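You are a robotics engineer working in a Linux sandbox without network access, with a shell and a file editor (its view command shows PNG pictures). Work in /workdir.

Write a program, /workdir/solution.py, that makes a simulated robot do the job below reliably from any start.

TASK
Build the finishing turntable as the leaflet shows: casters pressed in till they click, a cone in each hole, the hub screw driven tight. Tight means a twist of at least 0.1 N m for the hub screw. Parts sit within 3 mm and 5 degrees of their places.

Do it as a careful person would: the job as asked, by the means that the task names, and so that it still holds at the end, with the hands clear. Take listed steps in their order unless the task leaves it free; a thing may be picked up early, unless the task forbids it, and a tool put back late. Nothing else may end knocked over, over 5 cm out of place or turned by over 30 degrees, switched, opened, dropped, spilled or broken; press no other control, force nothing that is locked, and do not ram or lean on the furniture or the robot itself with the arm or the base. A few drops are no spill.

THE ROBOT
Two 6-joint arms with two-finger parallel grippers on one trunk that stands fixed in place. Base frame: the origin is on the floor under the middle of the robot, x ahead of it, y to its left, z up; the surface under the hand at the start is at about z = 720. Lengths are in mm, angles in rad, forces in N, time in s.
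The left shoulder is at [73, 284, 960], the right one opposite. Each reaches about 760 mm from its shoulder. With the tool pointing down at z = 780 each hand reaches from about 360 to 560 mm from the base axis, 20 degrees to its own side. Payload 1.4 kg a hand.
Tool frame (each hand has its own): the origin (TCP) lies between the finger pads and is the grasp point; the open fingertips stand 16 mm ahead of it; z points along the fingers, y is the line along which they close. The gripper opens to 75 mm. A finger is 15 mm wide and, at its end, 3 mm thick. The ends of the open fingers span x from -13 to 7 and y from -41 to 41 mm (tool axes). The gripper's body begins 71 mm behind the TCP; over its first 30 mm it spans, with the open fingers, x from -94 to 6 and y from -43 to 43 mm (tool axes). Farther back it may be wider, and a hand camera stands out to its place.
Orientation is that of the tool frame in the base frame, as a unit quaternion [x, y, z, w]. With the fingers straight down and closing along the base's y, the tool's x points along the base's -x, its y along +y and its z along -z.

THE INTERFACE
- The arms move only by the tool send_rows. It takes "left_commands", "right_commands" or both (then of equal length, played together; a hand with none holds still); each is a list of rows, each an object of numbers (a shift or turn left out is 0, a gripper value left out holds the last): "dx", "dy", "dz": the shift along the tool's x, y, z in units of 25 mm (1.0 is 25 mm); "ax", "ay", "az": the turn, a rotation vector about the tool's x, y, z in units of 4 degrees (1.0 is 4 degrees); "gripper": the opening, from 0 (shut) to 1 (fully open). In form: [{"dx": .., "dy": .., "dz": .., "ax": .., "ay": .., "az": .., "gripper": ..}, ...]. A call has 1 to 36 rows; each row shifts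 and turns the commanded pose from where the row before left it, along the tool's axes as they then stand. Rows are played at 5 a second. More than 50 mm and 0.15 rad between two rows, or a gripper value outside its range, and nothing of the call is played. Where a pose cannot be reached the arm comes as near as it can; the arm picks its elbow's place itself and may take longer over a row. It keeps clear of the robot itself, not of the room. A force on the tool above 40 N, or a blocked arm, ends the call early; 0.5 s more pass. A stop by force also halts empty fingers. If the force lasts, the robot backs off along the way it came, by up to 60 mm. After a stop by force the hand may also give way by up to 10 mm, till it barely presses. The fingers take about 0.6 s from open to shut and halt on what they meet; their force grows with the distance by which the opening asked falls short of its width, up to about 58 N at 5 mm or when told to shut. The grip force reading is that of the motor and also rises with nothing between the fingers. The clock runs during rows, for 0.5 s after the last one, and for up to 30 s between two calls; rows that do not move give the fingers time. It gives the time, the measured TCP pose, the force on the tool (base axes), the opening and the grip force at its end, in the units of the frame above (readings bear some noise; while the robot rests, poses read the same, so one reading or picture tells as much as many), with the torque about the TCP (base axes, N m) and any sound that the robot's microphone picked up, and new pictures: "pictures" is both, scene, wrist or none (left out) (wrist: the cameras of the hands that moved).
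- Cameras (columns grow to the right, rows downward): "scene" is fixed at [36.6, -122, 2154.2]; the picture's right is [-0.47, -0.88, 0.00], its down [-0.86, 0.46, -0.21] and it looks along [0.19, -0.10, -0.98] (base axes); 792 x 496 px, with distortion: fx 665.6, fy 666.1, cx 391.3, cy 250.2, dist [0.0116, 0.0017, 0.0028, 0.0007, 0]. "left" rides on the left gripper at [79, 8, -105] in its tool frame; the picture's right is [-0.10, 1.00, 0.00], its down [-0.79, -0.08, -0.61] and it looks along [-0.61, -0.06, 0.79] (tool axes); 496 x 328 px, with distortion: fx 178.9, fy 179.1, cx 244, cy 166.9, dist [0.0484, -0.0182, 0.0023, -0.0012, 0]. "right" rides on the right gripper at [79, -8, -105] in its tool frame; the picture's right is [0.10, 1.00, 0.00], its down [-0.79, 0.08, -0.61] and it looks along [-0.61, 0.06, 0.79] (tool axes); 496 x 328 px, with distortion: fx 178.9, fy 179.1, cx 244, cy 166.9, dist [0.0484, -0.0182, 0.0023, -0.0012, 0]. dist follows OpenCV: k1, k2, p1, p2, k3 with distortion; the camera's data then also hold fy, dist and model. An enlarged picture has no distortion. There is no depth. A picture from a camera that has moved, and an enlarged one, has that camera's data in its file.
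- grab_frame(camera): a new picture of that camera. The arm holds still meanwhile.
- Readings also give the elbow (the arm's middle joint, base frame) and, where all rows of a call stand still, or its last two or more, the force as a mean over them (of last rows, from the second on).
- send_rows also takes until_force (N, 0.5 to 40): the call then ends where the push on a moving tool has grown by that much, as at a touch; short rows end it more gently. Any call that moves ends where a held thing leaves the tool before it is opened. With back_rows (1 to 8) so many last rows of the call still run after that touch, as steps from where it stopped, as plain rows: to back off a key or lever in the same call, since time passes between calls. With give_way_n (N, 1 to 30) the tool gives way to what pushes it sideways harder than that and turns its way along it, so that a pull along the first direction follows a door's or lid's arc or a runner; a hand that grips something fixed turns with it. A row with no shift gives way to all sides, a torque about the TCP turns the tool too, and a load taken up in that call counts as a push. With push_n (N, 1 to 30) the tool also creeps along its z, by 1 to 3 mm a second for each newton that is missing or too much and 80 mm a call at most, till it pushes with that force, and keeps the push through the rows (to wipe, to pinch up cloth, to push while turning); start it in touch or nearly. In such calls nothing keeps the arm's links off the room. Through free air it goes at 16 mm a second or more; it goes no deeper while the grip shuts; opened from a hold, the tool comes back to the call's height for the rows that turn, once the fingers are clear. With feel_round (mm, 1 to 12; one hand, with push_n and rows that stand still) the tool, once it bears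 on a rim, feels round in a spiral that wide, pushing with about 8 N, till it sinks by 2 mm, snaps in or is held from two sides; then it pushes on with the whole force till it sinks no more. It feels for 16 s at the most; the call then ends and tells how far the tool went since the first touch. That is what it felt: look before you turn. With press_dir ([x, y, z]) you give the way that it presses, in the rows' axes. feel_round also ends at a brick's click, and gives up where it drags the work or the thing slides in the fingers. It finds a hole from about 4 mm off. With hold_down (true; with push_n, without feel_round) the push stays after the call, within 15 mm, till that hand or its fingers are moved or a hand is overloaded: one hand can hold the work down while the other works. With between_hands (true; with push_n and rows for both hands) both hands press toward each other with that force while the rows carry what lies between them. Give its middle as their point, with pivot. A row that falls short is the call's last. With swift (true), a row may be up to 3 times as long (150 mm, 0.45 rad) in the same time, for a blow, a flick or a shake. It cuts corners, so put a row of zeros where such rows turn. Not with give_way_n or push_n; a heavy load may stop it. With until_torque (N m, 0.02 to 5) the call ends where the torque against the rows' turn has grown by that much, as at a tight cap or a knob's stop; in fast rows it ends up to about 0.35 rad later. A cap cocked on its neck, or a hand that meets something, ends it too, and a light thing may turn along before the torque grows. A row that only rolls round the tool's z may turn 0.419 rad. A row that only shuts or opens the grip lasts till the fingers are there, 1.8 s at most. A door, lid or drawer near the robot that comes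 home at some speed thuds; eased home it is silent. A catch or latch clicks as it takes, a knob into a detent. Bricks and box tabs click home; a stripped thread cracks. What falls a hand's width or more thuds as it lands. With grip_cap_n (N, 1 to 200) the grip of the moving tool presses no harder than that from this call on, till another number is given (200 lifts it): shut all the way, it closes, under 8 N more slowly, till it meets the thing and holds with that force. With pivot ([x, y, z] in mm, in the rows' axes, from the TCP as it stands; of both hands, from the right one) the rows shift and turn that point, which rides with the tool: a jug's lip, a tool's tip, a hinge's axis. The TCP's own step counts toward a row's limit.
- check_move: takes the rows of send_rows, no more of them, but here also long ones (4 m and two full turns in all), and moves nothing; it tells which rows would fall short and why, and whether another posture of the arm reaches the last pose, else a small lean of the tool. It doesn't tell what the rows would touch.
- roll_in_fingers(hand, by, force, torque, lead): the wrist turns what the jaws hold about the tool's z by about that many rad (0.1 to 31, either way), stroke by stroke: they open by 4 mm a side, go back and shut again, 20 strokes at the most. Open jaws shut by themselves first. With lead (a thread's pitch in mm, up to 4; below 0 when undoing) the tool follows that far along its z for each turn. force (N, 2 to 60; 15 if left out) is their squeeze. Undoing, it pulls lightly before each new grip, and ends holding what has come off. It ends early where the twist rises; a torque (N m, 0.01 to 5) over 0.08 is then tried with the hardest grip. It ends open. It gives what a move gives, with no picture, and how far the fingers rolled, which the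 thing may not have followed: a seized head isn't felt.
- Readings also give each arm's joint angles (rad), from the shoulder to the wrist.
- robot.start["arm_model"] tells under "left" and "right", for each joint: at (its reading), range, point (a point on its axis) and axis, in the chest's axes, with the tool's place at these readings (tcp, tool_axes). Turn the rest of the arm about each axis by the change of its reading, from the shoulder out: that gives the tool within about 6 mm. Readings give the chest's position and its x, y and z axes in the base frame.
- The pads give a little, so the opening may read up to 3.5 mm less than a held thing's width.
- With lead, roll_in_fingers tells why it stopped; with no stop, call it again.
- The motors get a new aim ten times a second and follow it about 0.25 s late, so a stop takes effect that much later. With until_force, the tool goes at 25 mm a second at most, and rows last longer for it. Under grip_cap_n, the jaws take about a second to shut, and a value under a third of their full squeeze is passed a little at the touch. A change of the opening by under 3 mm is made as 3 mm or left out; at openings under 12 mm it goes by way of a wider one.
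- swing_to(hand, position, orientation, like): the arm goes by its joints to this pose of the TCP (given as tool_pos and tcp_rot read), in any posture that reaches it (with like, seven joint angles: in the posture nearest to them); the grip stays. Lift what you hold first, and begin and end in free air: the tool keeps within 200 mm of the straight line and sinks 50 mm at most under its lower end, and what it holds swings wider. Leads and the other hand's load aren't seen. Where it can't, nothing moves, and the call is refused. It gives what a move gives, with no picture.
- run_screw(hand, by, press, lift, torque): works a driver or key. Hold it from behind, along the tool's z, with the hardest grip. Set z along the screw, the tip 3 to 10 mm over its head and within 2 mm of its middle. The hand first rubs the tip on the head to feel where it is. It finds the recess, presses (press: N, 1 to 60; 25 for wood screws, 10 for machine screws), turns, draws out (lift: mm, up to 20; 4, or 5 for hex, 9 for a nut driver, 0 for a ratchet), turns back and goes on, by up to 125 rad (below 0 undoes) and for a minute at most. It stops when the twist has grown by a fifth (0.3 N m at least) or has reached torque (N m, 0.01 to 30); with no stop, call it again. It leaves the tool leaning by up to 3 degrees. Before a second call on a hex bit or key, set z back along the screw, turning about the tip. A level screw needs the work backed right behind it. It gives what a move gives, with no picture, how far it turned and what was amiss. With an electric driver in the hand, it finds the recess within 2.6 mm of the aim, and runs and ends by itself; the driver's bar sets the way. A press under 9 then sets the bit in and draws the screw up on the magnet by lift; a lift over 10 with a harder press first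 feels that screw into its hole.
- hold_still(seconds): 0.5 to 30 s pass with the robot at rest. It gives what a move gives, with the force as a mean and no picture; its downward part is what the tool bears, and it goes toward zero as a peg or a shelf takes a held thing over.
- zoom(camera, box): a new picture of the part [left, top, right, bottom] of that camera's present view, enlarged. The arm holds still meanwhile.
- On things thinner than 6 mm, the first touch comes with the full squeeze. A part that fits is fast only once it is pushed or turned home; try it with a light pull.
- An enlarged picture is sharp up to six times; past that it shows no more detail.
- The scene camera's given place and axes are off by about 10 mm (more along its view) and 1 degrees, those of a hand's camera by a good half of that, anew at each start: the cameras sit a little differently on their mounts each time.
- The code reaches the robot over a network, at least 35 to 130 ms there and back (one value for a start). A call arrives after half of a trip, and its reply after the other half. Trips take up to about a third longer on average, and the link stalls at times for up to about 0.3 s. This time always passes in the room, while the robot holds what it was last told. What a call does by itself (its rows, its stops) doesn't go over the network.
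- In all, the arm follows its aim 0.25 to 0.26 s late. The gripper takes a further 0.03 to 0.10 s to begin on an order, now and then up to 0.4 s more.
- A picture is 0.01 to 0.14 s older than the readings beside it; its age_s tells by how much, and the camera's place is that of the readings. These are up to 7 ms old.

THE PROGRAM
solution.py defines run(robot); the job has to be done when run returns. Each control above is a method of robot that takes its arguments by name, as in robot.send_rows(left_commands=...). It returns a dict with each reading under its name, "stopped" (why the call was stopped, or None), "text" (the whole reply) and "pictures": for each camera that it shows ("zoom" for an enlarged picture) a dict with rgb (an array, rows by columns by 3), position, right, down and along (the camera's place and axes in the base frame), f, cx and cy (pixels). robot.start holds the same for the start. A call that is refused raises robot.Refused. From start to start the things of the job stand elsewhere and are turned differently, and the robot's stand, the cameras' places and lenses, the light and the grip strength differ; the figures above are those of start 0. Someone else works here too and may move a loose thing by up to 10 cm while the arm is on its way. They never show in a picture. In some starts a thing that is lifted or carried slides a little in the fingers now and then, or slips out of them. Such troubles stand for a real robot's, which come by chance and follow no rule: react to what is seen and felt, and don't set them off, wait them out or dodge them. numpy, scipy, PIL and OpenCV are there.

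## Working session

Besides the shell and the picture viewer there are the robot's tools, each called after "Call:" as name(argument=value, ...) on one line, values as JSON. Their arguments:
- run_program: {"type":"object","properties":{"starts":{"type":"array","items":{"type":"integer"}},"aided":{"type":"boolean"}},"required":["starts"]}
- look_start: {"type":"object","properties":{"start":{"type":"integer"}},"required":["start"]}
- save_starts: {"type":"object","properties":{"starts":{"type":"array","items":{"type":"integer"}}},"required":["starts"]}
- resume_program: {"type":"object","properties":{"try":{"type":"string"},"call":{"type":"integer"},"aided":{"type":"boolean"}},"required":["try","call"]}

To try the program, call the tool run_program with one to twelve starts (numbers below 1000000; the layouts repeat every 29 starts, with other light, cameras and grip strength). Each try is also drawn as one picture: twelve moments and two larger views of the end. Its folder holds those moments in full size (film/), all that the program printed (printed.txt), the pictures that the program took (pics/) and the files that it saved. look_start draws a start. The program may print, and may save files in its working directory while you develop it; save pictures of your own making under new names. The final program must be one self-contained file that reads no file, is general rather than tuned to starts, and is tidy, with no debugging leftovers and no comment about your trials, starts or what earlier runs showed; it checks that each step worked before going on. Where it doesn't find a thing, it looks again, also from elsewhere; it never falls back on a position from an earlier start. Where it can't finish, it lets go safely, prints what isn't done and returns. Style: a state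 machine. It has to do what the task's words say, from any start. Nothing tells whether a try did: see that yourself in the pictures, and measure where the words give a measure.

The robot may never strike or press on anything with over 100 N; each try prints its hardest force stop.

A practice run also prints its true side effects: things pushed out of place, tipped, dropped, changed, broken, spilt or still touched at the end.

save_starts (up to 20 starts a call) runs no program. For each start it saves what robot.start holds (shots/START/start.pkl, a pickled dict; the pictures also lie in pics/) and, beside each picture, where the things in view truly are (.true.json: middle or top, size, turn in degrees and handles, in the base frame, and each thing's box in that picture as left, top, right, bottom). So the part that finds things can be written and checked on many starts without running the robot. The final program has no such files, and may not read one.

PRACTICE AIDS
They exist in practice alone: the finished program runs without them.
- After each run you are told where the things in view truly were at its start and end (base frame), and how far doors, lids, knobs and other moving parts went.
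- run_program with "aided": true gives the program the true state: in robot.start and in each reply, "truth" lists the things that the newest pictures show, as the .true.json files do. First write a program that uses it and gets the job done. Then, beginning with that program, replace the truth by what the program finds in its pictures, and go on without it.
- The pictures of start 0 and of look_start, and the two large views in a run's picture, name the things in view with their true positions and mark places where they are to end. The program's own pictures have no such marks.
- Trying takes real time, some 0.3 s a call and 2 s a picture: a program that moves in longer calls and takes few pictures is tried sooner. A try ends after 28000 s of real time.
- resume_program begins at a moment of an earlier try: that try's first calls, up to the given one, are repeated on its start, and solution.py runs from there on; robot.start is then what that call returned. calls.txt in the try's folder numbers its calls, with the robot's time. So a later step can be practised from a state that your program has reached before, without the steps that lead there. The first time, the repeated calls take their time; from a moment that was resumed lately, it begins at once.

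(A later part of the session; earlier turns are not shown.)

View /workdir/view/a.png

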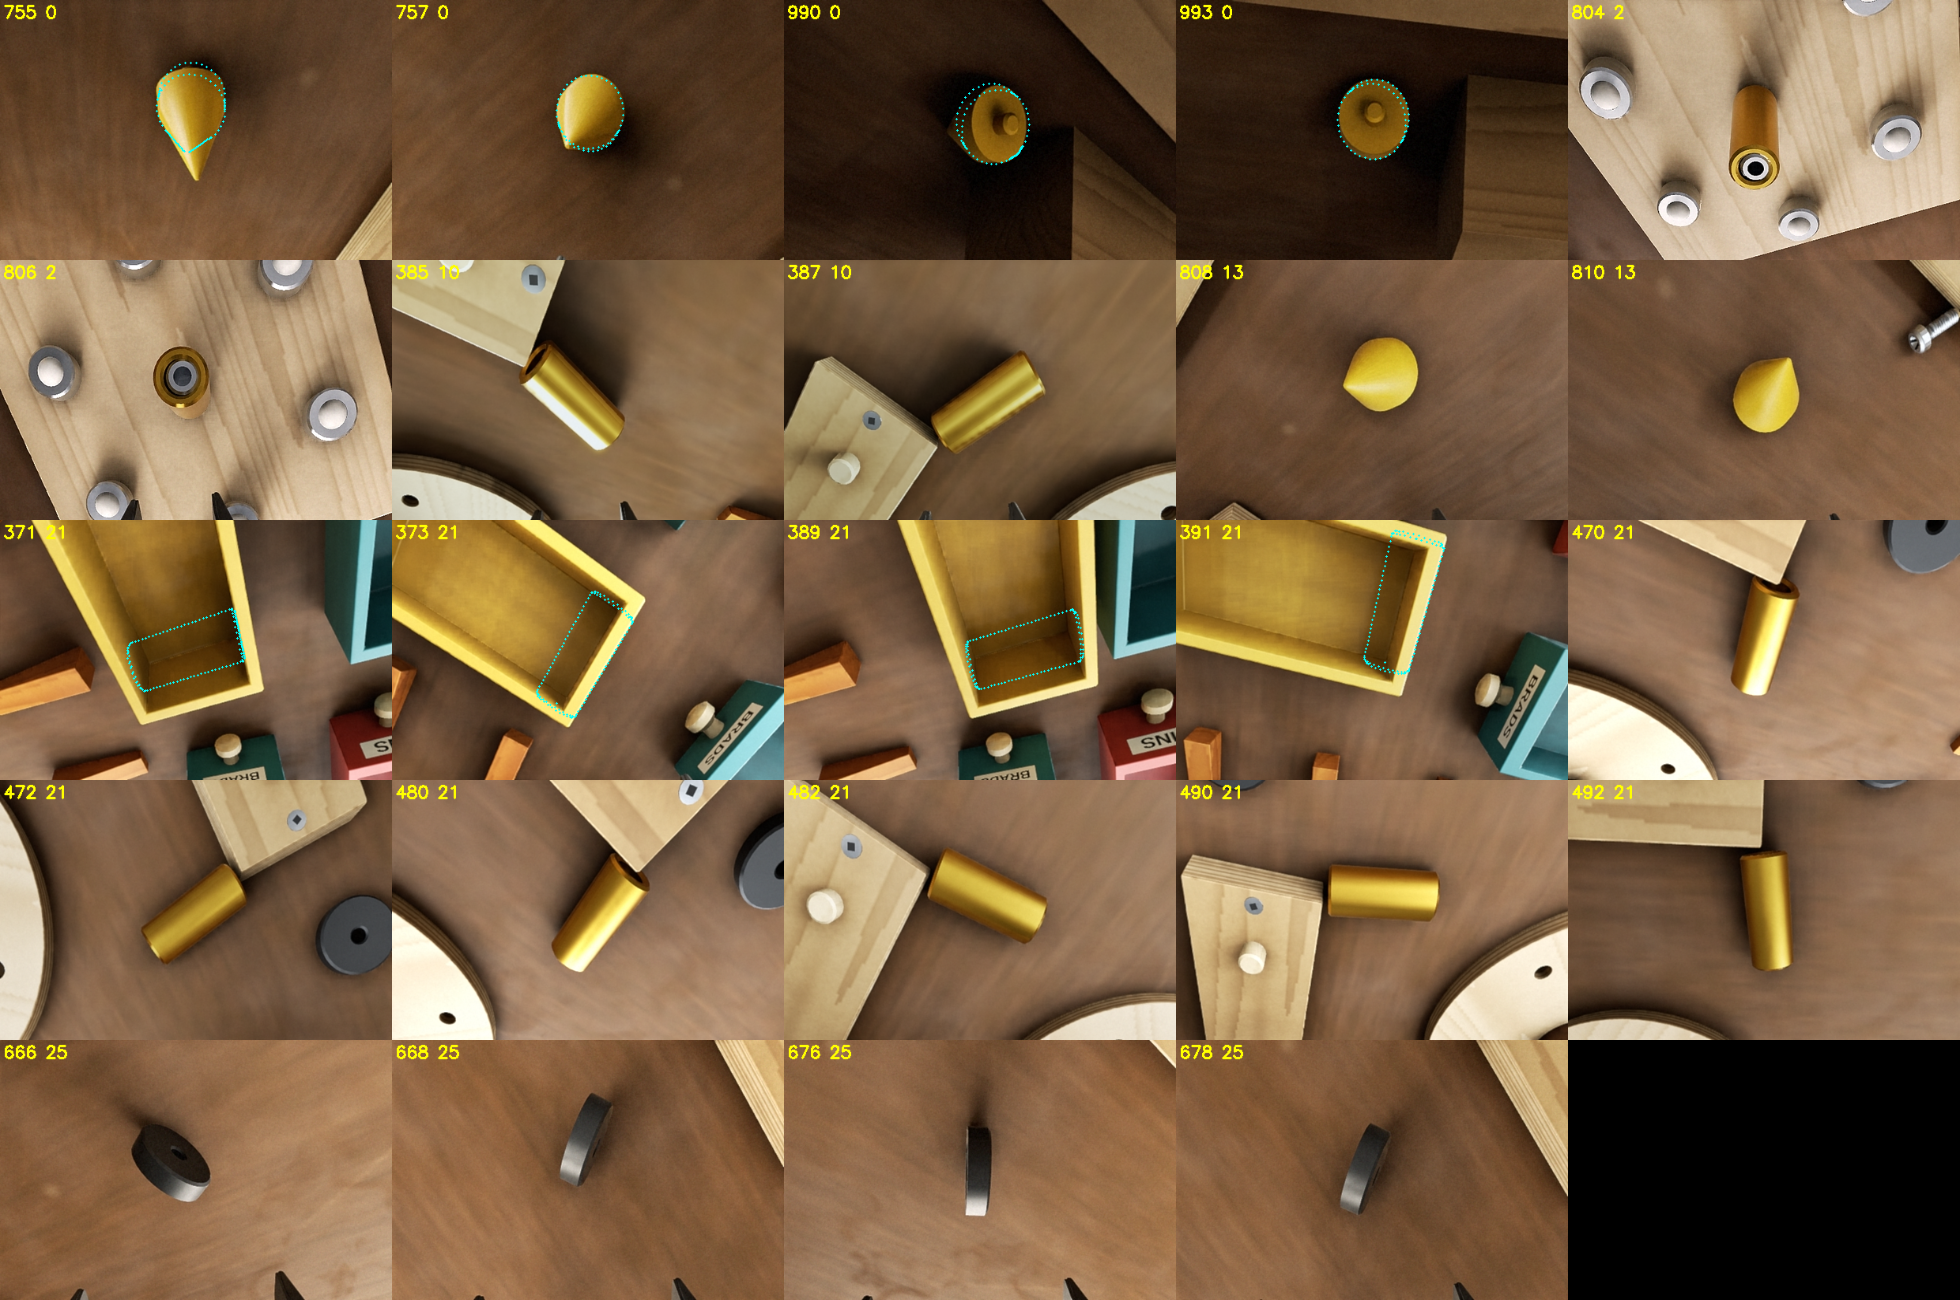

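```bash
cd /workdir && wc -l src/* && cat src/a_geometry.py src/c_view.py src/d_shapes.py
```

```text
   160 src/a_geometry.py
   262 src/c_view.py
   288 src/d_shapes.py
   162 src/e_calibration.py
   175 src/f_plates.py
   219 src/g_arm.py
   211 src/h_scene.py
   180 src/i_parts.py
   143 src/j_pilot.py
   207 src/k_hand.py
   209 src/l_cell.py
   107 src/m_plan.py
   552 src/n_job.py
  2875 total
import copy
from collections import Counter, namedtuple
from enum import Enum, auto
from itertools import islice

import cv2
import numpy as np
from scipy.spatial.transform import Rotation

cv2.setNumThreads(1)


# ---------------------------------------------------------------- poses (4 x 4, mm)

def turn(axis, angle):
    """Pose(s) turned about axis 0, 1 or 2."""
    angle = np.asarray(angle, float)
    T = np.tile(np.eye(4), angle.shape + (1, 1))
    i, j = (axis + 1) % 3, (axis + 2) % 3
    T[..., i, i] = T[..., j, j] = np.cos(angle)
    T[..., j, i] = np.sin(angle)
    T[..., i, j] = -T[..., j, i]
    return T


def shift(x=0.0, y=0.0, z=0.0):
    """Pose(s) shifted by x, y, z."""
    p = np.stack(np.broadcast_arrays(x, y, z), -1).astype(float)
    T = np.tile(np.eye(4), p.shape[:-1] + (1, 1))
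    T[..., :3, 3] = p
    return T


def inverse(T):
    U = np.array(T)
    U[..., :3, :3] = np.swapaxes(T[..., :3, :3], -1, -2)
    U[..., :3, 3] = -(U[..., :3, :3] @ T[..., :3, 3:])[..., 0]
    return U


def carry(T, points):
    """Points (n x 3) taken through pose(s) T."""
    return points @ np.swapaxes(T[..., :3, :3], -1, -2) + T[..., None, :3, 3]


def place(T):
    return T[..., :3, 3]


def placed(T, position):
    U = np.array(T)
    U[..., :3, 3] = position
    return U


def raised(T, height):
    return shift(z=height) @ T


def nudged(T, step):
    """T turned about its own origin by step[:3] and shifted by step[3:], in the outer axes."""
    U = np.array(T)
    U[:3, :3] = cv2.Rodrigues(np.array(step[:3], float))[0] @ T[:3, :3]
    U[:3, 3] += step[3:]
    return U


def step_between(A, B):
    """The step for which nudged(A, step) is B."""
    return np.r_[Rotation.from_matrix(B[:3, :3] @ A[:3, :3].T).as_rotvec(), place(B) - place(A)]


def length(v):
    return np.linalg.norm(v, axis=-1)


def unit(v):
    return v / np.maximum(length(v), 1e-9)[..., None]


def ring(radius, z, count, centre=(0.0, 0.0)):
    a = np.arange(count) * 2 * np.pi / count
    return np.c_[centre[0] + radius * np.cos(a), centre[1] + radius * np.sin(a), np.full(count, float(z))]


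def grid(*axes):
    """All combinations of the values along the axes, one to a row."""
    return np.stack(np.meshgrid(*axes, indexing="ij"), -1).reshape(-1, len(axes))


def tilt_of(T):
    """Angle (degrees) between the pose's z and the vertical."""
    return np.degrees(np.arccos(np.clip(T[..., 2, 2], -1, 1)))


def leaning(position, heading, tilt):
    """Pose whose z leans by tilt toward the compass heading (degrees); its y stays level."""
    return placed(turn(2, np.radians(heading)) @ turn(1, np.radians(tilt)), position)


FINGERS_DOWN = np.diag([-1.0, 1.0, -1.0, 1.0])


def hand_pose(position, yaw, pitch):
    """Tool pose whose fingers point down and, by pitch, toward the heading yaw (degrees)."""
    return leaning(position, yaw, -np.asarray(pitch)) @ FINGERS_DOWN


# ---------------------------------------------------------------- arm kinematics

SIDES = {"left": 1.0, "right": -1.0}
SHOULDER_OUT, UPPER_ARM, FOREARM, WRIST = 20.0, 264.0, (245.0, 60.0), 74.0
WRIST_TO_TCP = np.array([44.0, 0.0, 166.25])
JOINT_LOW = np.array([-2.583, -1.535, 0.50, -1.535, 0.035, -2.059])
JOINT_HIGH = np.array([3.019, 2.059, 3.054, 1.535, 3.106, 2.059])


def shoulder(side):
    return np.array([60.0, 300.0 * side, 960.0])


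def joint_frames(side, q):
    """For joint angles (... x 6): a point on each joint's axis, the axes, and the tool pose."""
    q = np.asarray(q, float)
    links = ((shift(*shoulder(side)), 2, -side, 0.0), (shift(SHOULDER_OUT), 1, 1.0, 0.0),
             (shift(z=UPPER_ARM), 1, 1.0, np.pi / 2), (shift(FOREARM[0], 0, FOREARM[1]), 1, 1.0, np.pi / 2),
             (shift(z=-WRIST), 0, side, np.pi / 2), (np.eye(4), 2, side, 0.0))
    T, points, axes = np.eye(4), [], []
    for k, (link, axis, sense, zero) in enumerate(links):
        T = T @ link @ turn(axis, sense * (q[..., k] - zero))
        points.append(place(T))
        axes.append(sense * T[..., :3, axis])
    return np.stack(points, -2), np.stack(axes, -2), T @ FINGERS_DOWN @ shift(*WRIST_TO_TCP)


def forward(side, q):
    return joint_frames(side, q)[2]


def joints_for(side, T):
    """Elbow-up joint angles for tool pose(s) T; an arm too short for it comes out straight."""
    wrist = place(T) - T[..., :3, :3] @ WRIST_TO_TCP - shoulder(side)
    swing = np.arctan2(wrist[..., 1], wrist[..., 0])
    M = turn(2, -swing) @ T @ FINGERS_DOWN
    pitch = np.arctan2(M[..., 0, 2], M[..., 2, 2])
    out = length(wrist[..., :2]) - SHOULDER_OUT + WRIST * np.sin(pitch)
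    up = wrist[..., 2] + WRIST * np.cos(pitch)
    fore = np.hypot(*FOREARM)
    cosine = np.clip((out ** 2 + up ** 2 - UPPER_ARM ** 2 - fore ** 2) / (2 * UPPER_ARM * fore), -1, 1)
    bend = np.arccos(cosine)
    lift = np.arctan2(out, up) - np.arctan2(fore * np.sin(bend), UPPER_ARM + fore * cosine)
    elbow = bend + np.arctan2(FOREARM[1], FOREARM[0])
    return np.stack([-side * swing, lift, elbow, pitch + np.pi - lift - elbow,
                     np.pi / 2 - side * np.arcsin(np.clip(M[..., 1, 2], -1, 1)),
                     side * np.arctan2(M[..., 1, 0], M[..., 1, 1])], -1)


def joint_room(q):
    """How far (rad) the joints are from their nearest end."""
    return np.minimum(q - JOINT_LOW, JOINT_HIGH - q).min(-1)
# ---------------------------------------------------------------- pictures and edge fitting

YELLOW, STEEL, BLACK, DARK, GREEN, RED, BROWN, BARE, WOOD = range(9)


def ramp(value, none, full):
    return np.clip((value - none) / (full - none), 0, 1)


def picture_pose(picture):
    axes = np.array([picture["right"], picture["down"], picture["along"]], float).T
    T = placed(np.eye(4), picture["position"])
    T[:3, :3] = Rotation.from_matrix(axes).as_matrix()
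    return T


def sample(image, uv):
    """Bilinear samples of an image at pixel positions (... x 2)."""
    flat = np.asarray(uv, np.float32).reshape(-1, 2)
    count = len(flat)
    grid = np.zeros((-(-max(count, 1) // 1024) * 1024, 2), np.float32)
    grid[:count] = flat
    out = cv2.remap(image, grid.reshape(-1, 1024, 2), None, cv2.INTER_LINEAR, borderMode=cv2.BORDER_REPLICATE)
    return out.reshape((-1,) + image.shape[2:])[:count].reshape(np.shape(uv)[:-1] + image.shape[2:])


class View:
    """One undistorted picture of a hand camera, with the arm's state when it was taken."""

    def __init__(self, picture, hand, q, play, opening):
        self.rgb = np.ascontiguousarray(picture["rgb"], np.uint8)
        self.focal, self.centre = float(picture["f"]), np.array([picture["cx"], picture["cy"]], float)
        self.size = np.array(self.rgb.shape[1::-1])
        self.hand, self.q, self.play, self.opening = hand, q, play, opening
        self.smooth = cv2.GaussianBlur(self.rgb.astype(np.float32), (0, 0), 0.7)
        self.clear = np.ones(self.rgb.shape[:2], np.uint8)
        self.pose = self.tool = None

    @property
    def eye(self):
        return place(self.pose)

    def project(self, points):
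        local = (points - self.eye) @ self.pose[:3, :3]
        return local[..., :2] / np.maximum(local[..., 2:], 1.0) * self.focal + self.centre

    def scale(self, point):
        """Pixels per mm at a point."""
        return self.focal / np.maximum((point - self.eye) @ self.pose[:3, 2], 1.0)

    def rays(self, uv):
        flat = (np.asarray(uv, float) - self.centre) / self.focal
        return unit(np.concatenate([flat, np.ones_like(flat[..., :1])], -1) @ self.pose[:3, :3].T)

    def at_height(self, uv, z):
        rays = self.rays(uv)
        return self.eye + rays * (z - self.eye[2]) / np.minimum(rays[..., 2:], -0.02)

    def open_at(self, uv, border=2):
        """Which pixel positions lie in the picture and are not hidden by the robot."""
        return ((uv > border) & (uv < self.size - 1 - border)).all(-1) & (self.clear[self.index(uv)] > 0)

    def index(self, uv):
        column, row = np.moveaxis(np.clip(uv + 0.5, 0, self.size - 1).astype(int), -1, 0)
        return row, column

    def paint(self, mask, hulls, value=1):
        """Fill the outlines of convex point sets into a mask."""
        for points in hulls:
            uv = np.clip(self.project(points), -5000, 5000)
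            cv2.fillConvexPoly(mask, cv2.convexHull(np.round(uv * 8).astype(np.int32)), value, shift=3)
        return mask

    def colours(self, woods=()):
        """How far each pixel is of each colour of the kit. Woods are the outlines of wooden things,
        on which a grey must be purer to count."""
        red, green, blue = np.moveaxis(self.smooth, -1, 0)
        warmth = (red - blue) / (red + blue + 14)
        limit = np.full(warmth.shape, 0.15, np.float32)
        for hulls in woods:
            inside = cv2.dilate(self.paint(self.blank(), hulls), np.ones((5, 5))) > 0
            if inside.sum() > 50:
                limit[inside] = np.clip(0.5 * np.median(warmth[inside]), 0.03, 0.15)
        grey = ramp(warmth - limit, 0.04, -0.04) * ramp((green - red) / (green + red + 14), 0.16, 0.10)
        brown = (warmth > 0.13) & (warmth < 0.62) & (green > 0.53 * red - 2) & (green < 0.88 * red)
        plain = brown & (warmth > 0.2) & (green < 0.8 * red)
        table = float(np.percentile(red[plain], 35)) if plain.sum() > 500 else 60.0
        richness = (green - blue) / (green + blue + 14)
        yellow = ramp(richness, 0.36, 0.52) * ramp(green / (red + 1) + 0.6 * np.maximum(richness - 0.5, 0), 0.52, 0.62)
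        maps = {YELLOW: yellow * ramp(green / (red + 1), 1.2, 1.05),
                STEEL: grey * ramp(green / table, 0.6, 1.2),
                BLACK: grey * ramp(green / table, 2.4, 1.5) * ramp(green / table, 0.08, 0.2),
                DARK: ramp(red / table, 1.0, 0.5),
                GREEN: ramp((green - red) / (green + red + 14), 0.12, 0.25) * ramp((green - blue) / (green + blue + 14), 0.08, 0.18),
                RED: (red > 2.8 * np.maximum(green, blue)) & (red > 0.9 * table + 10),
                BROWN: brown & ((warmth < 0.5) | (red < 2.0 * table)),
                BARE: brown & (warmth > 0.17) & (green < 0.84 * red) & (red < 2.0 * table),
                WOOD: (warmth > 0.04) & (warmth < 0.55) & (green > 0.62 * red) & (red > 1.7 * table)}
        return np.dstack([maps[key] for key in sorted(maps)]).astype(np.float32)

    def alone(self):
        """The same picture in its camera's own frame, with nothing masked."""
        other = copy.copy(self)
        other.pose, other.clear = np.eye(4), np.ones_like(self.clear)
        return other

    def from_frame(self, T):
        """The same picture with its camera placed in the axes of a pose."""
        other = copy.copy(self)
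        other.pose = inverse(T) @ self.pose
        return other

    def without(self, hulls):
        """The same picture with these outlines masked."""
        other = copy.copy(self)
        other.clear = self.paint(self.clear.copy(), [hull for hull in hulls if self.scale(hull).max() < 50], 0)
        return other

    def without_yellow(self):
        other = copy.copy(self)
        other.clear = self.clear * cv2.erode((self.colours()[..., YELLOW] < 0.5).astype(np.uint8), np.ones((5, 5)))
        return other

    def blank(self):
        return np.zeros(self.rgb.shape[:2], np.uint8)


class Edges:
    """Points on a shape's visible edges: place, tangent, outward direction, and whether
    the outside is brighter (+1), darker (-1) or either (0)."""

    def __init__(self, points, tangents, outward, contrast=0.0):
        self.points, self.tangents, self.outward = points, tangents, outward
        self.contrast = np.broadcast_to(np.asarray(contrast, float), len(points))

    def __getitem__(self, keep):
        return Edges(self.points[keep], self.tangents[keep], self.outward[keep], self.contrast[keep])

    def shifted(self, by):
        return Edges(self.points + by, self.tangents, self.outward, self.contrast)

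    @staticmethod
    def join(parts):
        fields = ("points", "tangents", "outward", "contrast")
        return Edges(*(np.concatenate([getattr(part, name) for part in parts]) for name in fields))

    @staticmethod
    def circle(radius, z, count, centre=(0.0, 0.0), contrast=0.0):
        outward = ring(1.0, 0.0, count)
        return Edges(ring(radius, z, count, centre), outward[:, [1, 0, 2]] * [-1, 1, 0], outward, contrast)

    @staticmethod
    def line(a, b, outward, count, contrast=0.0):
        a, b = np.array(a, float), np.array(b, float)
        points = a + (b - a) * ((np.arange(count) + 0.5) / count)[:, None]
        return Edges(points, np.tile(unit(b - a), (count, 1)), np.tile(np.array(outward, float), (count, 1)), contrast)

    @staticmethod
    def box(low, high, eye, outline_only=False):
        """The edges of a box that are seen from the eye."""
        corners, parts = np.array([low, high], float), []
        for along, a, b in grid(range(3), range(2), range(2)):
            i, j = (along + 1) % 3, (along + 2) % 3
            ends, outward = corners.copy(), np.zeros(3)
            ends[:, [i, j]], outward[[i, j]] = (corners[a, i], corners[b, j]), (2 * a - 1, 2 * b - 1)
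            faces = (outward * (eye - ends[0]) > 0).sum()
            if faces == 1 or faces == 2 and not outline_only:
                parts.append(Edges.line(*ends, outward, int(length(ends[1] - ends[0]) / 5) + 1))
        return Edges.join(parts)

    def seen(self, view, T):
        """World points, their pixels and their outward normals in the picture."""
        world = carry(T, self.points)
        R = np.swapaxes(T[..., :3, :3], -1, -2)
        uv = view.project(world)
        along = unit(view.project(world + 0.1 * self.tangents @ R) - uv)
        normal = along[..., ::-1] * [1, -1]
        side = ((view.project(world + 0.1 * self.outward @ R) - uv) * normal).sum(-1)
        return world, uv, normal * np.where(side < 0, -1, 1)[..., None]


def edge_strength(inner, outer, contrast):
    """How much two neighbouring colours differ, relative to their brightness."""
    change = (outer - inner) / (outer + inner + 30.0)
    grey = change.mean(-1)
    tint = length(change - grey[..., None])
    return np.where(grey * contrast < 0, 0.15, 1.0) * np.sqrt(grey ** 2 + 1.5 * tint ** 2)


def find_edges(view, uv, normal, contrast, reach):
    """Search along the normals; gives the offset (px) and strength of the likeliest edge."""
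    steps = np.arange(-np.ceil(reach) - 1.5, np.ceil(reach) + 1.6, 0.5)
    colours = sample(view.smooth, uv[:, None] + normal[:, None] * steps[:, None])
    strength = edge_strength(colours[:, :-4], colours[:, 4:], contrast[:, None])
    slope = length(colours[:, 4:] - colours[:, :-4])
    offsets = steps[2:-2]
    peak = (slope[:, 1:-1] >= slope[:, :-2]) & (slope[:, 1:-1] >= slope[:, 2:])
< truncated lines 373-461 >
...f len(half) == 1:
            self.rim = ring(half[0], thickness, 40)
            self.outline = Edges.circle(half[0], thickness, 90, contrast=-1)
        else:
            self.rim = np.array([[a * half[0], b * half[1], thickness] for a, b in ((1, 1), (-1, 1), (-1, -1), (1, -1))])
            self.outline = Edges.join([Edges.line(a, b, unit((a + b) * [1, 1, 0]), 20, -1)
                                       for a, b in zip(self.rim, np.roll(self.rim, -1, 0))])
        self.all_edges = Edges.join([self.outline] + [Edges.circle(hole_radius, thickness, 16, hole, 1)
                                                      for hole in self.holes])
        self.extent, self.middle = length(self.rim).max() + 10, np.array([[0, 0, thickness / 2]])
        self.spheres = np.c_[ring(half[0] - thickness / 2, thickness / 2, 36), np.full(36, thickness / 2)]

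    def hole(self, index):
        return np.r_[self.holes[index], self.thickness]

    def turned_like(self, T, other):
        """Of the poses that look the same as T, the one nearest to the other."""
        poses = T @ turn(2, 2 * np.pi * np.arange(self.turns) / self.turns)
        return poses[(poses[:, :3, 0] @ other[:3, 0]).argmax()]

    def edges(self, view, T):
        return self.all_edges

    def hulls(self, T):
        pillars = [np.r_[ring(radius, self.thickness, 12, (x, y)), ring(radius, top, 12, (x, y))]
                   for x, y, radius, top in self.pillars]
        return [carry(T, points) for points in [np.r_[self.rim, self.rim * [1, 1, 0]]] + pillars]

    def emboss(self, ground, T):
        FINE.fill(ground, carry(T, self.rim), T[2, 3] + self.thickness)
        for hole in self.holes:
            FINE.fill(ground, carry(T, ring(self.hole_radius + 1.2, 0, 16, hole)), T[2, 3])
        for x, y, radius, top in self.pillars:
            FINE.fill(ground, carry(T, ring(radius - 1.2, 0, 16, (x, y))), T[2, 3] + top)

    def distance(self, points):
        if len(self.half) == 1:
            nearest = pillar_distance(points, 0, 0, self.half[0], 0, self.thickness)
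        else:
            nearest = box_distance(points, self.rim[2] * [1, 1, 0], self.rim[0])
        for x, y, radius, top in self.pillars:
            nearest = np.minimum(nearest, pillar_distance(points, x, y, radius, 0, top))
        return nearest


class Block(Plate):
    """A plate so thick that its sides show."""

    def edges(self, view, T):
        return Edges.box(self.rim[2] * [1, 1, 0], self.rim[0], carry(inverse(T), view.eye[None])[0], outline_only=True)


class Solid:
    """A turned part; its origin is the middle of its lower end.

    The profile is a closed outline of radius and height, anticlockwise. Rests are the tilts at
    which it lies still on a flat top. Metal shows its colour only where it mirrors the room above."""

    def __init__(self, name, profile, colour, rests, metal=False, bore=0.0):
        self.name, self.colour, self.rests, self.metal = name, colour, rests, metal
        self.profile = np.array(profile, float)
        self.radius, self.height = self.profile.max(0)
        self.extent = length(self.profile).max()
        self.middle = np.array([[0, 0, self.height / 2]])
        self.stretches = [(a, b) for a, b in zip(self.profile, np.roll(self.profile, -1, 0)) if a[0] + b[0] > 0]
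        corners = np.r_[self.profile, [[0, 0], [0, self.height]]]
        self.outer = cv2.convexHull(corners.astype(np.float32))[:, 0].astype(float)
        self.faces = unit((np.roll(self.outer, -1, 0) - self.outer)[:, ::-1] * [1, -1])
        self.hull = np.concatenate([ring(r, z, 16) for r, z in self.outer if r > 0] + [[[0, 0, self.height]]])
        self.section = cv2.fillPoly(np.zeros((int(self.height * 8) + 17, int(self.radius * 8) + 9), np.uint8),
                                    [np.round(self.profile * 8 + [0, 8]).astype(np.int32)], 1)
        self.section = cv2.erode(self.section, np.ones((3, 3), np.uint8))
        self.spheres = np.c_[self.hull[::2], np.zeros(len(self.hull[::2]))]
        self._spread_probes(bore)

    def _spread_probes(self, bore):
        """Points all over the surface, with normal, area and colour; a bore counts as a dark lid."""
        spacing = np.sqrt(self.radius * (self.radius + self.height)) / 5
        ends = [z for r, z in self.profile if r == bore]
        skins = [(a, b, self.colour) for a, b in self.stretches if max(a[0], b[0]) > bore]
        if bore:
            skins += [(np.array([0, min(ends)]), np.array([bore, min(ends)]), DARK),
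                      (np.array([bore, max(ends)]), np.array([0, max(ends)]), DARK)]
        probes = []
        for a, b, colour in skins:
            out, up = unit(b - a)[::-1] * [1, -1]
            count = int(np.ceil(length(b - a) / spacing))
            for r, z in a + (b - a) * ((np.arange(count) + 0.5) / count)[:, None]:
                around = max(int(2 * np.pi * r / spacing), 4)
                area = 2 * np.pi * r * length(b - a) / count / around
                probes.append(np.c_[ring(r, z, around), ring(out, up, around), np.tile([area, colour], (around, 1))])
        probes = np.concatenate(probes)
        self.points, self.normals, self.areas = probes[:, :3], probes[:, 3:6], probes[:, 6]
        self.colours = probes[:, 7].astype(int)
        self.skin = np.concatenate([self.points[self.colours != DARK]] + [ring(r, z, 16) for r, z in self.profile])
        self.bulk = (self.areas @ self.points / self.areas.sum())[None]
        directions = leaning(np.zeros(3), *grid(np.arange(0, 360, 15), np.arange(0, 181, 5)).T)[:, None, :3, 2]
        self.unhidden = ~self.hides(self.points + 0.3 * self.normals, directions).reshape(24, 37, -1)

    def hides(self, points, directions):
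        """Whether the part itself lies in the way from points on it along directions."""
        hidden = False
        for step in np.geomspace(0.6, 2 * self.extent, 22):
            way = points + step * directions
            row = np.clip(np.round(way[..., 2] * 8 + 8).astype(int), 0, self.section.shape[0] - 1)
            column = np.minimum(np.round(np.hypot(way[..., 0], way[..., 1]) * 8).astype(int), self.section.shape[1] - 1)
            hidden = hidden | (self.section[row, column] > 0)
        return hidden

    def areas_seen(self, eyes):
        """The probes' areas, or zero where the part hides them from the eyes (in its own axes)."""
        toward = unit(eyes - self.middle)
        heading, tilt = np.degrees([np.arctan2(toward[:, 1], toward[:, 0]), np.arccos(np.clip(toward[:, 2], -1, 1))])
        return self.areas * self.unhidden[np.rint(heading / 15).astype(int) % 24, np.rint(tilt / 5).astype(int)]

    def edges(self, view, T):
        eye = carry(inverse(T), view.eye[None])[0]
        parts = [Edges.circle(r, z, int(np.clip(3 * r, 12, 40))) for r, z in self.profile if r > 2]
        for a, b in self.stretches:
            out, up = unit(b - a)[::-1] * [1, -1]
            cosine = (a[0] - (eye[2] - a[1]) * up / max(out, 0.01)) / max(length(eye[:2]), 1e-6)
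            if out > 0.2 and length(b - a) > 1.5 and abs(cosine) < 1:
                for side in (-1, 1):
                    around = turn(2, np.arctan2(eye[1], eye[0]) + side * np.arccos(cosine))
                    start, end, normal = carry(around, np.array([(a[0], 0, a[1]), (b[0], 0, b[1]), (out, 0, up)]))
                    parts.append(Edges.line(start, end, normal, int(length(b - a) / 1.6) + 1))
        edges = Edges.join(parts)
        return edges[~self.hides(edges.points, unit(eye - edges.points))]

    def hulls(self, T):
        return [carry(T, self.hull)]

    def distance(self, points):
        flat = np.stack([length(points[..., :2]), points[..., 2]], -1)
        sides = self.faces[:, 0] > -0.5
        return (flat @ self.faces[sides].T - (self.faces * self.outer).sum(1)[sides]).max(-1)


class Rod(Solid):
    """A turned part that is told by its lengthwise edges alone."""

    def edges(self, view, T):
        edges = super().edges(view, T)
        return edges[abs(edges.tangents[:, 2]) > 0.9]


class Driver:
    """The electric driver; its origin is the tip of its bit, and its grip pads face along y."""

    name = "driver"
    BODY = np.array([[-20.0, -19.7, 114.0], [20.0, 19.7, 244.0]])
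    BAR = np.array([[-28.0, -4.0, 98.0], [20.0, 4.0, 106.0]])
    SHAFT_RADIUS, COLLAR, REST = 3.4, (14.0, 87.0), TABLE + 6
    APPROACH, DRAW = 75.0, 78.0
    extent, middle = 245.0, np.array([[0, 0, 120.0]])
    spheres = np.r_[grid([0], [0], np.arange(3.4, 87, 8), [SHAFT_RADIUS]), grid([0], [0], [110, 140, 170, 200, 225], [29])]

    def edges(self, view, T):
        eye = carry(inverse(T), view.eye[None])[0]
        body = Edges.box(*self.BODY, eye, outline_only=True)
        body.points[:, :2] *= 1 - 0.05 * abs(np.sin(2 * np.arctan2(eye[1], eye[0])))
        bar = Edges.box(self.BAR[0], self.BAR[1] * [-0.8, 1, 1], eye, outline_only=True)
        return Edges.join([body[body.points[:, 2] < 235], bar[bar.points[:, 0] < -16.1]])

    def emboss(self, ground, T):
        FINE.fill(ground, carry(T, ring(self.COLLAR[0], 0, 12)), T[2, 3] + self.BODY[1, 2])

    def hulls(self, T):
        collar = np.r_[ring(self.COLLAR[0], self.COLLAR[1], 12), ring(self.COLLAR[0], self.BODY[0, 2], 12)]
        shaft = np.r_[ring(self.SHAFT_RADIUS, 0, 8), ring(self.SHAFT_RADIUS, self.COLLAR[1], 8)]
        return [carry(T, points) for points in (grid(*self.BODY.T), grid(*self.BAR.T), collar, shaft)]

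    def distance(self, points):
        return np.minimum.reduce([box_distance(points, *self.BODY), box_distance(points, *self.BAR),
                                  pillar_distance(points, 0, 0, self.COLLAR[0], 0, self.BODY[0, 2])])


class Fingers:
    """The gripper in its tool frame. Each section of a finger is z, least x, greatest x, thickness."""

    TIP = 16.0
    SECTIONS = np.array([[16, -7.5, 5.5, 3], [-11, -26, 6.5, 7], [-35, -47, 7.5, 17], [-52, -94, 8, 23], [-71, -94, 9, 27]])
    BODY = np.array([[x, y, z] for x in (-97, 8) for y in (-66, 66) for z in (-71, -100)], float)
    INNER_EDGE = ((3.5, 16.0), (-5.8, 16.0), (-19.0, -1.5), (-29.0, -13.0))
    OUTER_EDGE = ((2.3, 14.0), (6.3, -10.0), (13.4, -28.0))

    def edges(self, view, T):
        parts = []
        for side in (-1, 1):
            face = side * view.opening / 2
            ridge = [(6.5, face + side * thickness, z) for thickness, z in self.OUTER_EDGE]
            parts += [Edges.line(a, b, (0, side, 0), 10) for a, b in zip(ridge, ridge[1:])]
            parts.append(Edges.line((5, face + 0.4 * side, self.TIP), (5, face + 1.8 * side, self.TIP), (1, 0, 1), 4))
            if view.opening / 2 > side * carry(inverse(T), view.eye[None])[0, 1] + 6:
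                inner = [(x, face, z) for x, z in self.INNER_EDGE]
                parts += [Edges.line(a, b, (0, -side, 0), 7) for a, b in zip(inner, inner[1:])]
        return Edges.join(parts)

    def spheres(self, opening):
        """The whole hand as rows of x, y, z and radius."""
        balls = []
        for z in (14.5, 10.5, 6.5, 2, -3, -8, -14, -21, -30, -42, -58):
            low, high, thickness = (np.interp(-z, -self.SECTIONS[:, 0], self.SECTIONS[:, k]) for k in (1, 2, 3))
            across = np.linspace(low + thickness / 2, high - thickness / 2, 4)
            balls.append(grid(across, np.array([-0.5, 0.5]) * (opening + thickness), [z], [thickness / 2]))
        return np.concatenate(balls + [grid([-82, -57, -32, -7], [-50, -25, 0, 25, 50], [-86], [16]),
                                       grid([-44], [0], [-120, -155, -190], [40]),
                                       grid([10, 35, 60], [0], [-125], [15]), [[86, 0, -114, 26]]])

    def hulls(self, T, opening, margin=1.0):
        pieces = [self.BODY]
        for side in (-1, 1):
            corners = [[[x, side * (opening / 2 + y), z + margin] for x in (low - margin, high + margin)
                        for y in (-margin, thickness + margin)] for z, low, high, thickness in self.SECTIONS]
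            pieces += [np.array(a + b) for a, b in zip(corners, corners[1:])]
        return [carry(T, piece) for piece in pieces]


class Balls:
    """Spheres given as rows of x, y, z and radius."""

    def __init__(self, spheres):
        self.spheres, self.middle = spheres, spheres[:, :3].mean(0)[None]
        self.extent = (length(spheres[:, :3] - self.middle) + spheres[:, 3]).max()

    def distance(self, points):
        return np.minimum.reduce([length(points - ball[:3]) - ball[3] for ball in self.spheres])


FINGERS, DRIVER = Fingers(), Driver()
BASE = Plate("base", (86, 86), 21, ring(64, 0, 6)[:, :2], 8.0, [(0, 0, 6, 67)])
PLATTER = Plate("platter", (92,), 12, ring(70, 0, 6)[:, :2], 4.0, [(0, 0, 22, 28)])
PLATTER_RIM = Plate("platter's rim", PLATTER.half, PLATTER.thickness, (), 0)
CASTER_TRAY = Plate("caster tray", (48, 78), 18, grid([-27, 27], [-54, 0, 54]), 8.7, [(0, y, 4.5, 19) for y in (-71, 71)])
CONE_TRAY = Plate("cone tray", (53, 88), 18, grid([-30, 30], [-60, 0, 60]), 4.7, [(0, y, 4.5, 19) for y in (-81, 81)])
HUB_TRAY = Plate("hub tray", (28, 85), 18, [(0, -60)], 3.5, [(0, 56, 5.5, 30), (0, -78, 4.5, 19), (0, 78, 4.5, 19)])
BLOCK = Block("driver block", (35, 52.5), 70, [(0, 0)], 4.5)

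CONE = Solid("cone", [(0, 0), (2.9, 0), (3.9, 1), (3.9, 8), (14, 8), (14, 17.8), (1, 45.6), (0, 46)], YELLOW, (0, 38, 115))
CASTER = Solid("caster", [(0, 0), (6.7, 0), (7.9, 1.2), (7.9, 10), (11, 10), (11, 19), (10, 20), (6.2, 20), (4.5, 22.4),
                          (2, 23.7), (0, 24)], STEEL, (0, 72), metal=True)
SLEEVE = Solid("sleeve", [(7.2, 0), (9, 0), (10, 1), (10, 45), (9, 46), (7.2, 46), (6.2, 45), (6.2, 1)],
               YELLOW, (0, 90), metal=True, bore=6.2)
WASHER = Solid("washer", [(3.3, 3.6), (10.2, 3.6), (10.2, 0.8), (11, 0), (17, 0), (17, 8), (16, 9), (4.1, 9), (3.3, 8.2)],
               BLACK, (0, 90, 180), bore=3.3)
SCREW = Solid("screw", [(0, 0), (2.9, 0), (2.9, 16), (5.4, 16), (5.4, 18.5), (4, 20), (0, 20)], STEEL, (81, 180), metal=True)
HEAD = Solid("screw head", [(0, 13), (2.9, 13), *SCREW.profile[2:]], STEEL, ())
BIT = Solid("bit", [(0, 0), (0.8, 0), (2.8, 8.5), (2.8, 24.5), (3.4, 25), (3.4, 86), (8.5, 86), (14.3, 94), (14.3, 113), (0, 113)], STEEL, ())
SHAFT = Rod("shaft", BIT.profile, STEEL, ())


def handled(shape, width, grips, stages, weight):
    """Tell how a part is handled: its width (mm) between the fingers, the heights on its axis at which they
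    take it, the tilts at which it may be set down on the table, and its weight (N)."""
    shape.width, shape.grips, shape.stages, shape.weight = width, grips, stages, weight


handled(CONE, 28, [15], (0, 40, 46, 115), 0.1)
handled(CASTER, 22, [17], (0, 72), 0.3)
handled(SLEEVE, 20, [36], (0, 90), 0.7)
handled(WASHER, 34, [6, 3], (0, 12, 90, 95, 180), 0.1)
handled(SCREW, 10.8, [17.5], (81,), 0.05)
handled(PLATTER, 44, [19.5], (0,), 2.0)
handled(DRIVER, 43, range(150, 200, 8), (), 4.3)
KIT = {CASTER: 6, SLEEVE: 1, CONE: 6, WASHER: 1, SCREW: 1}
```

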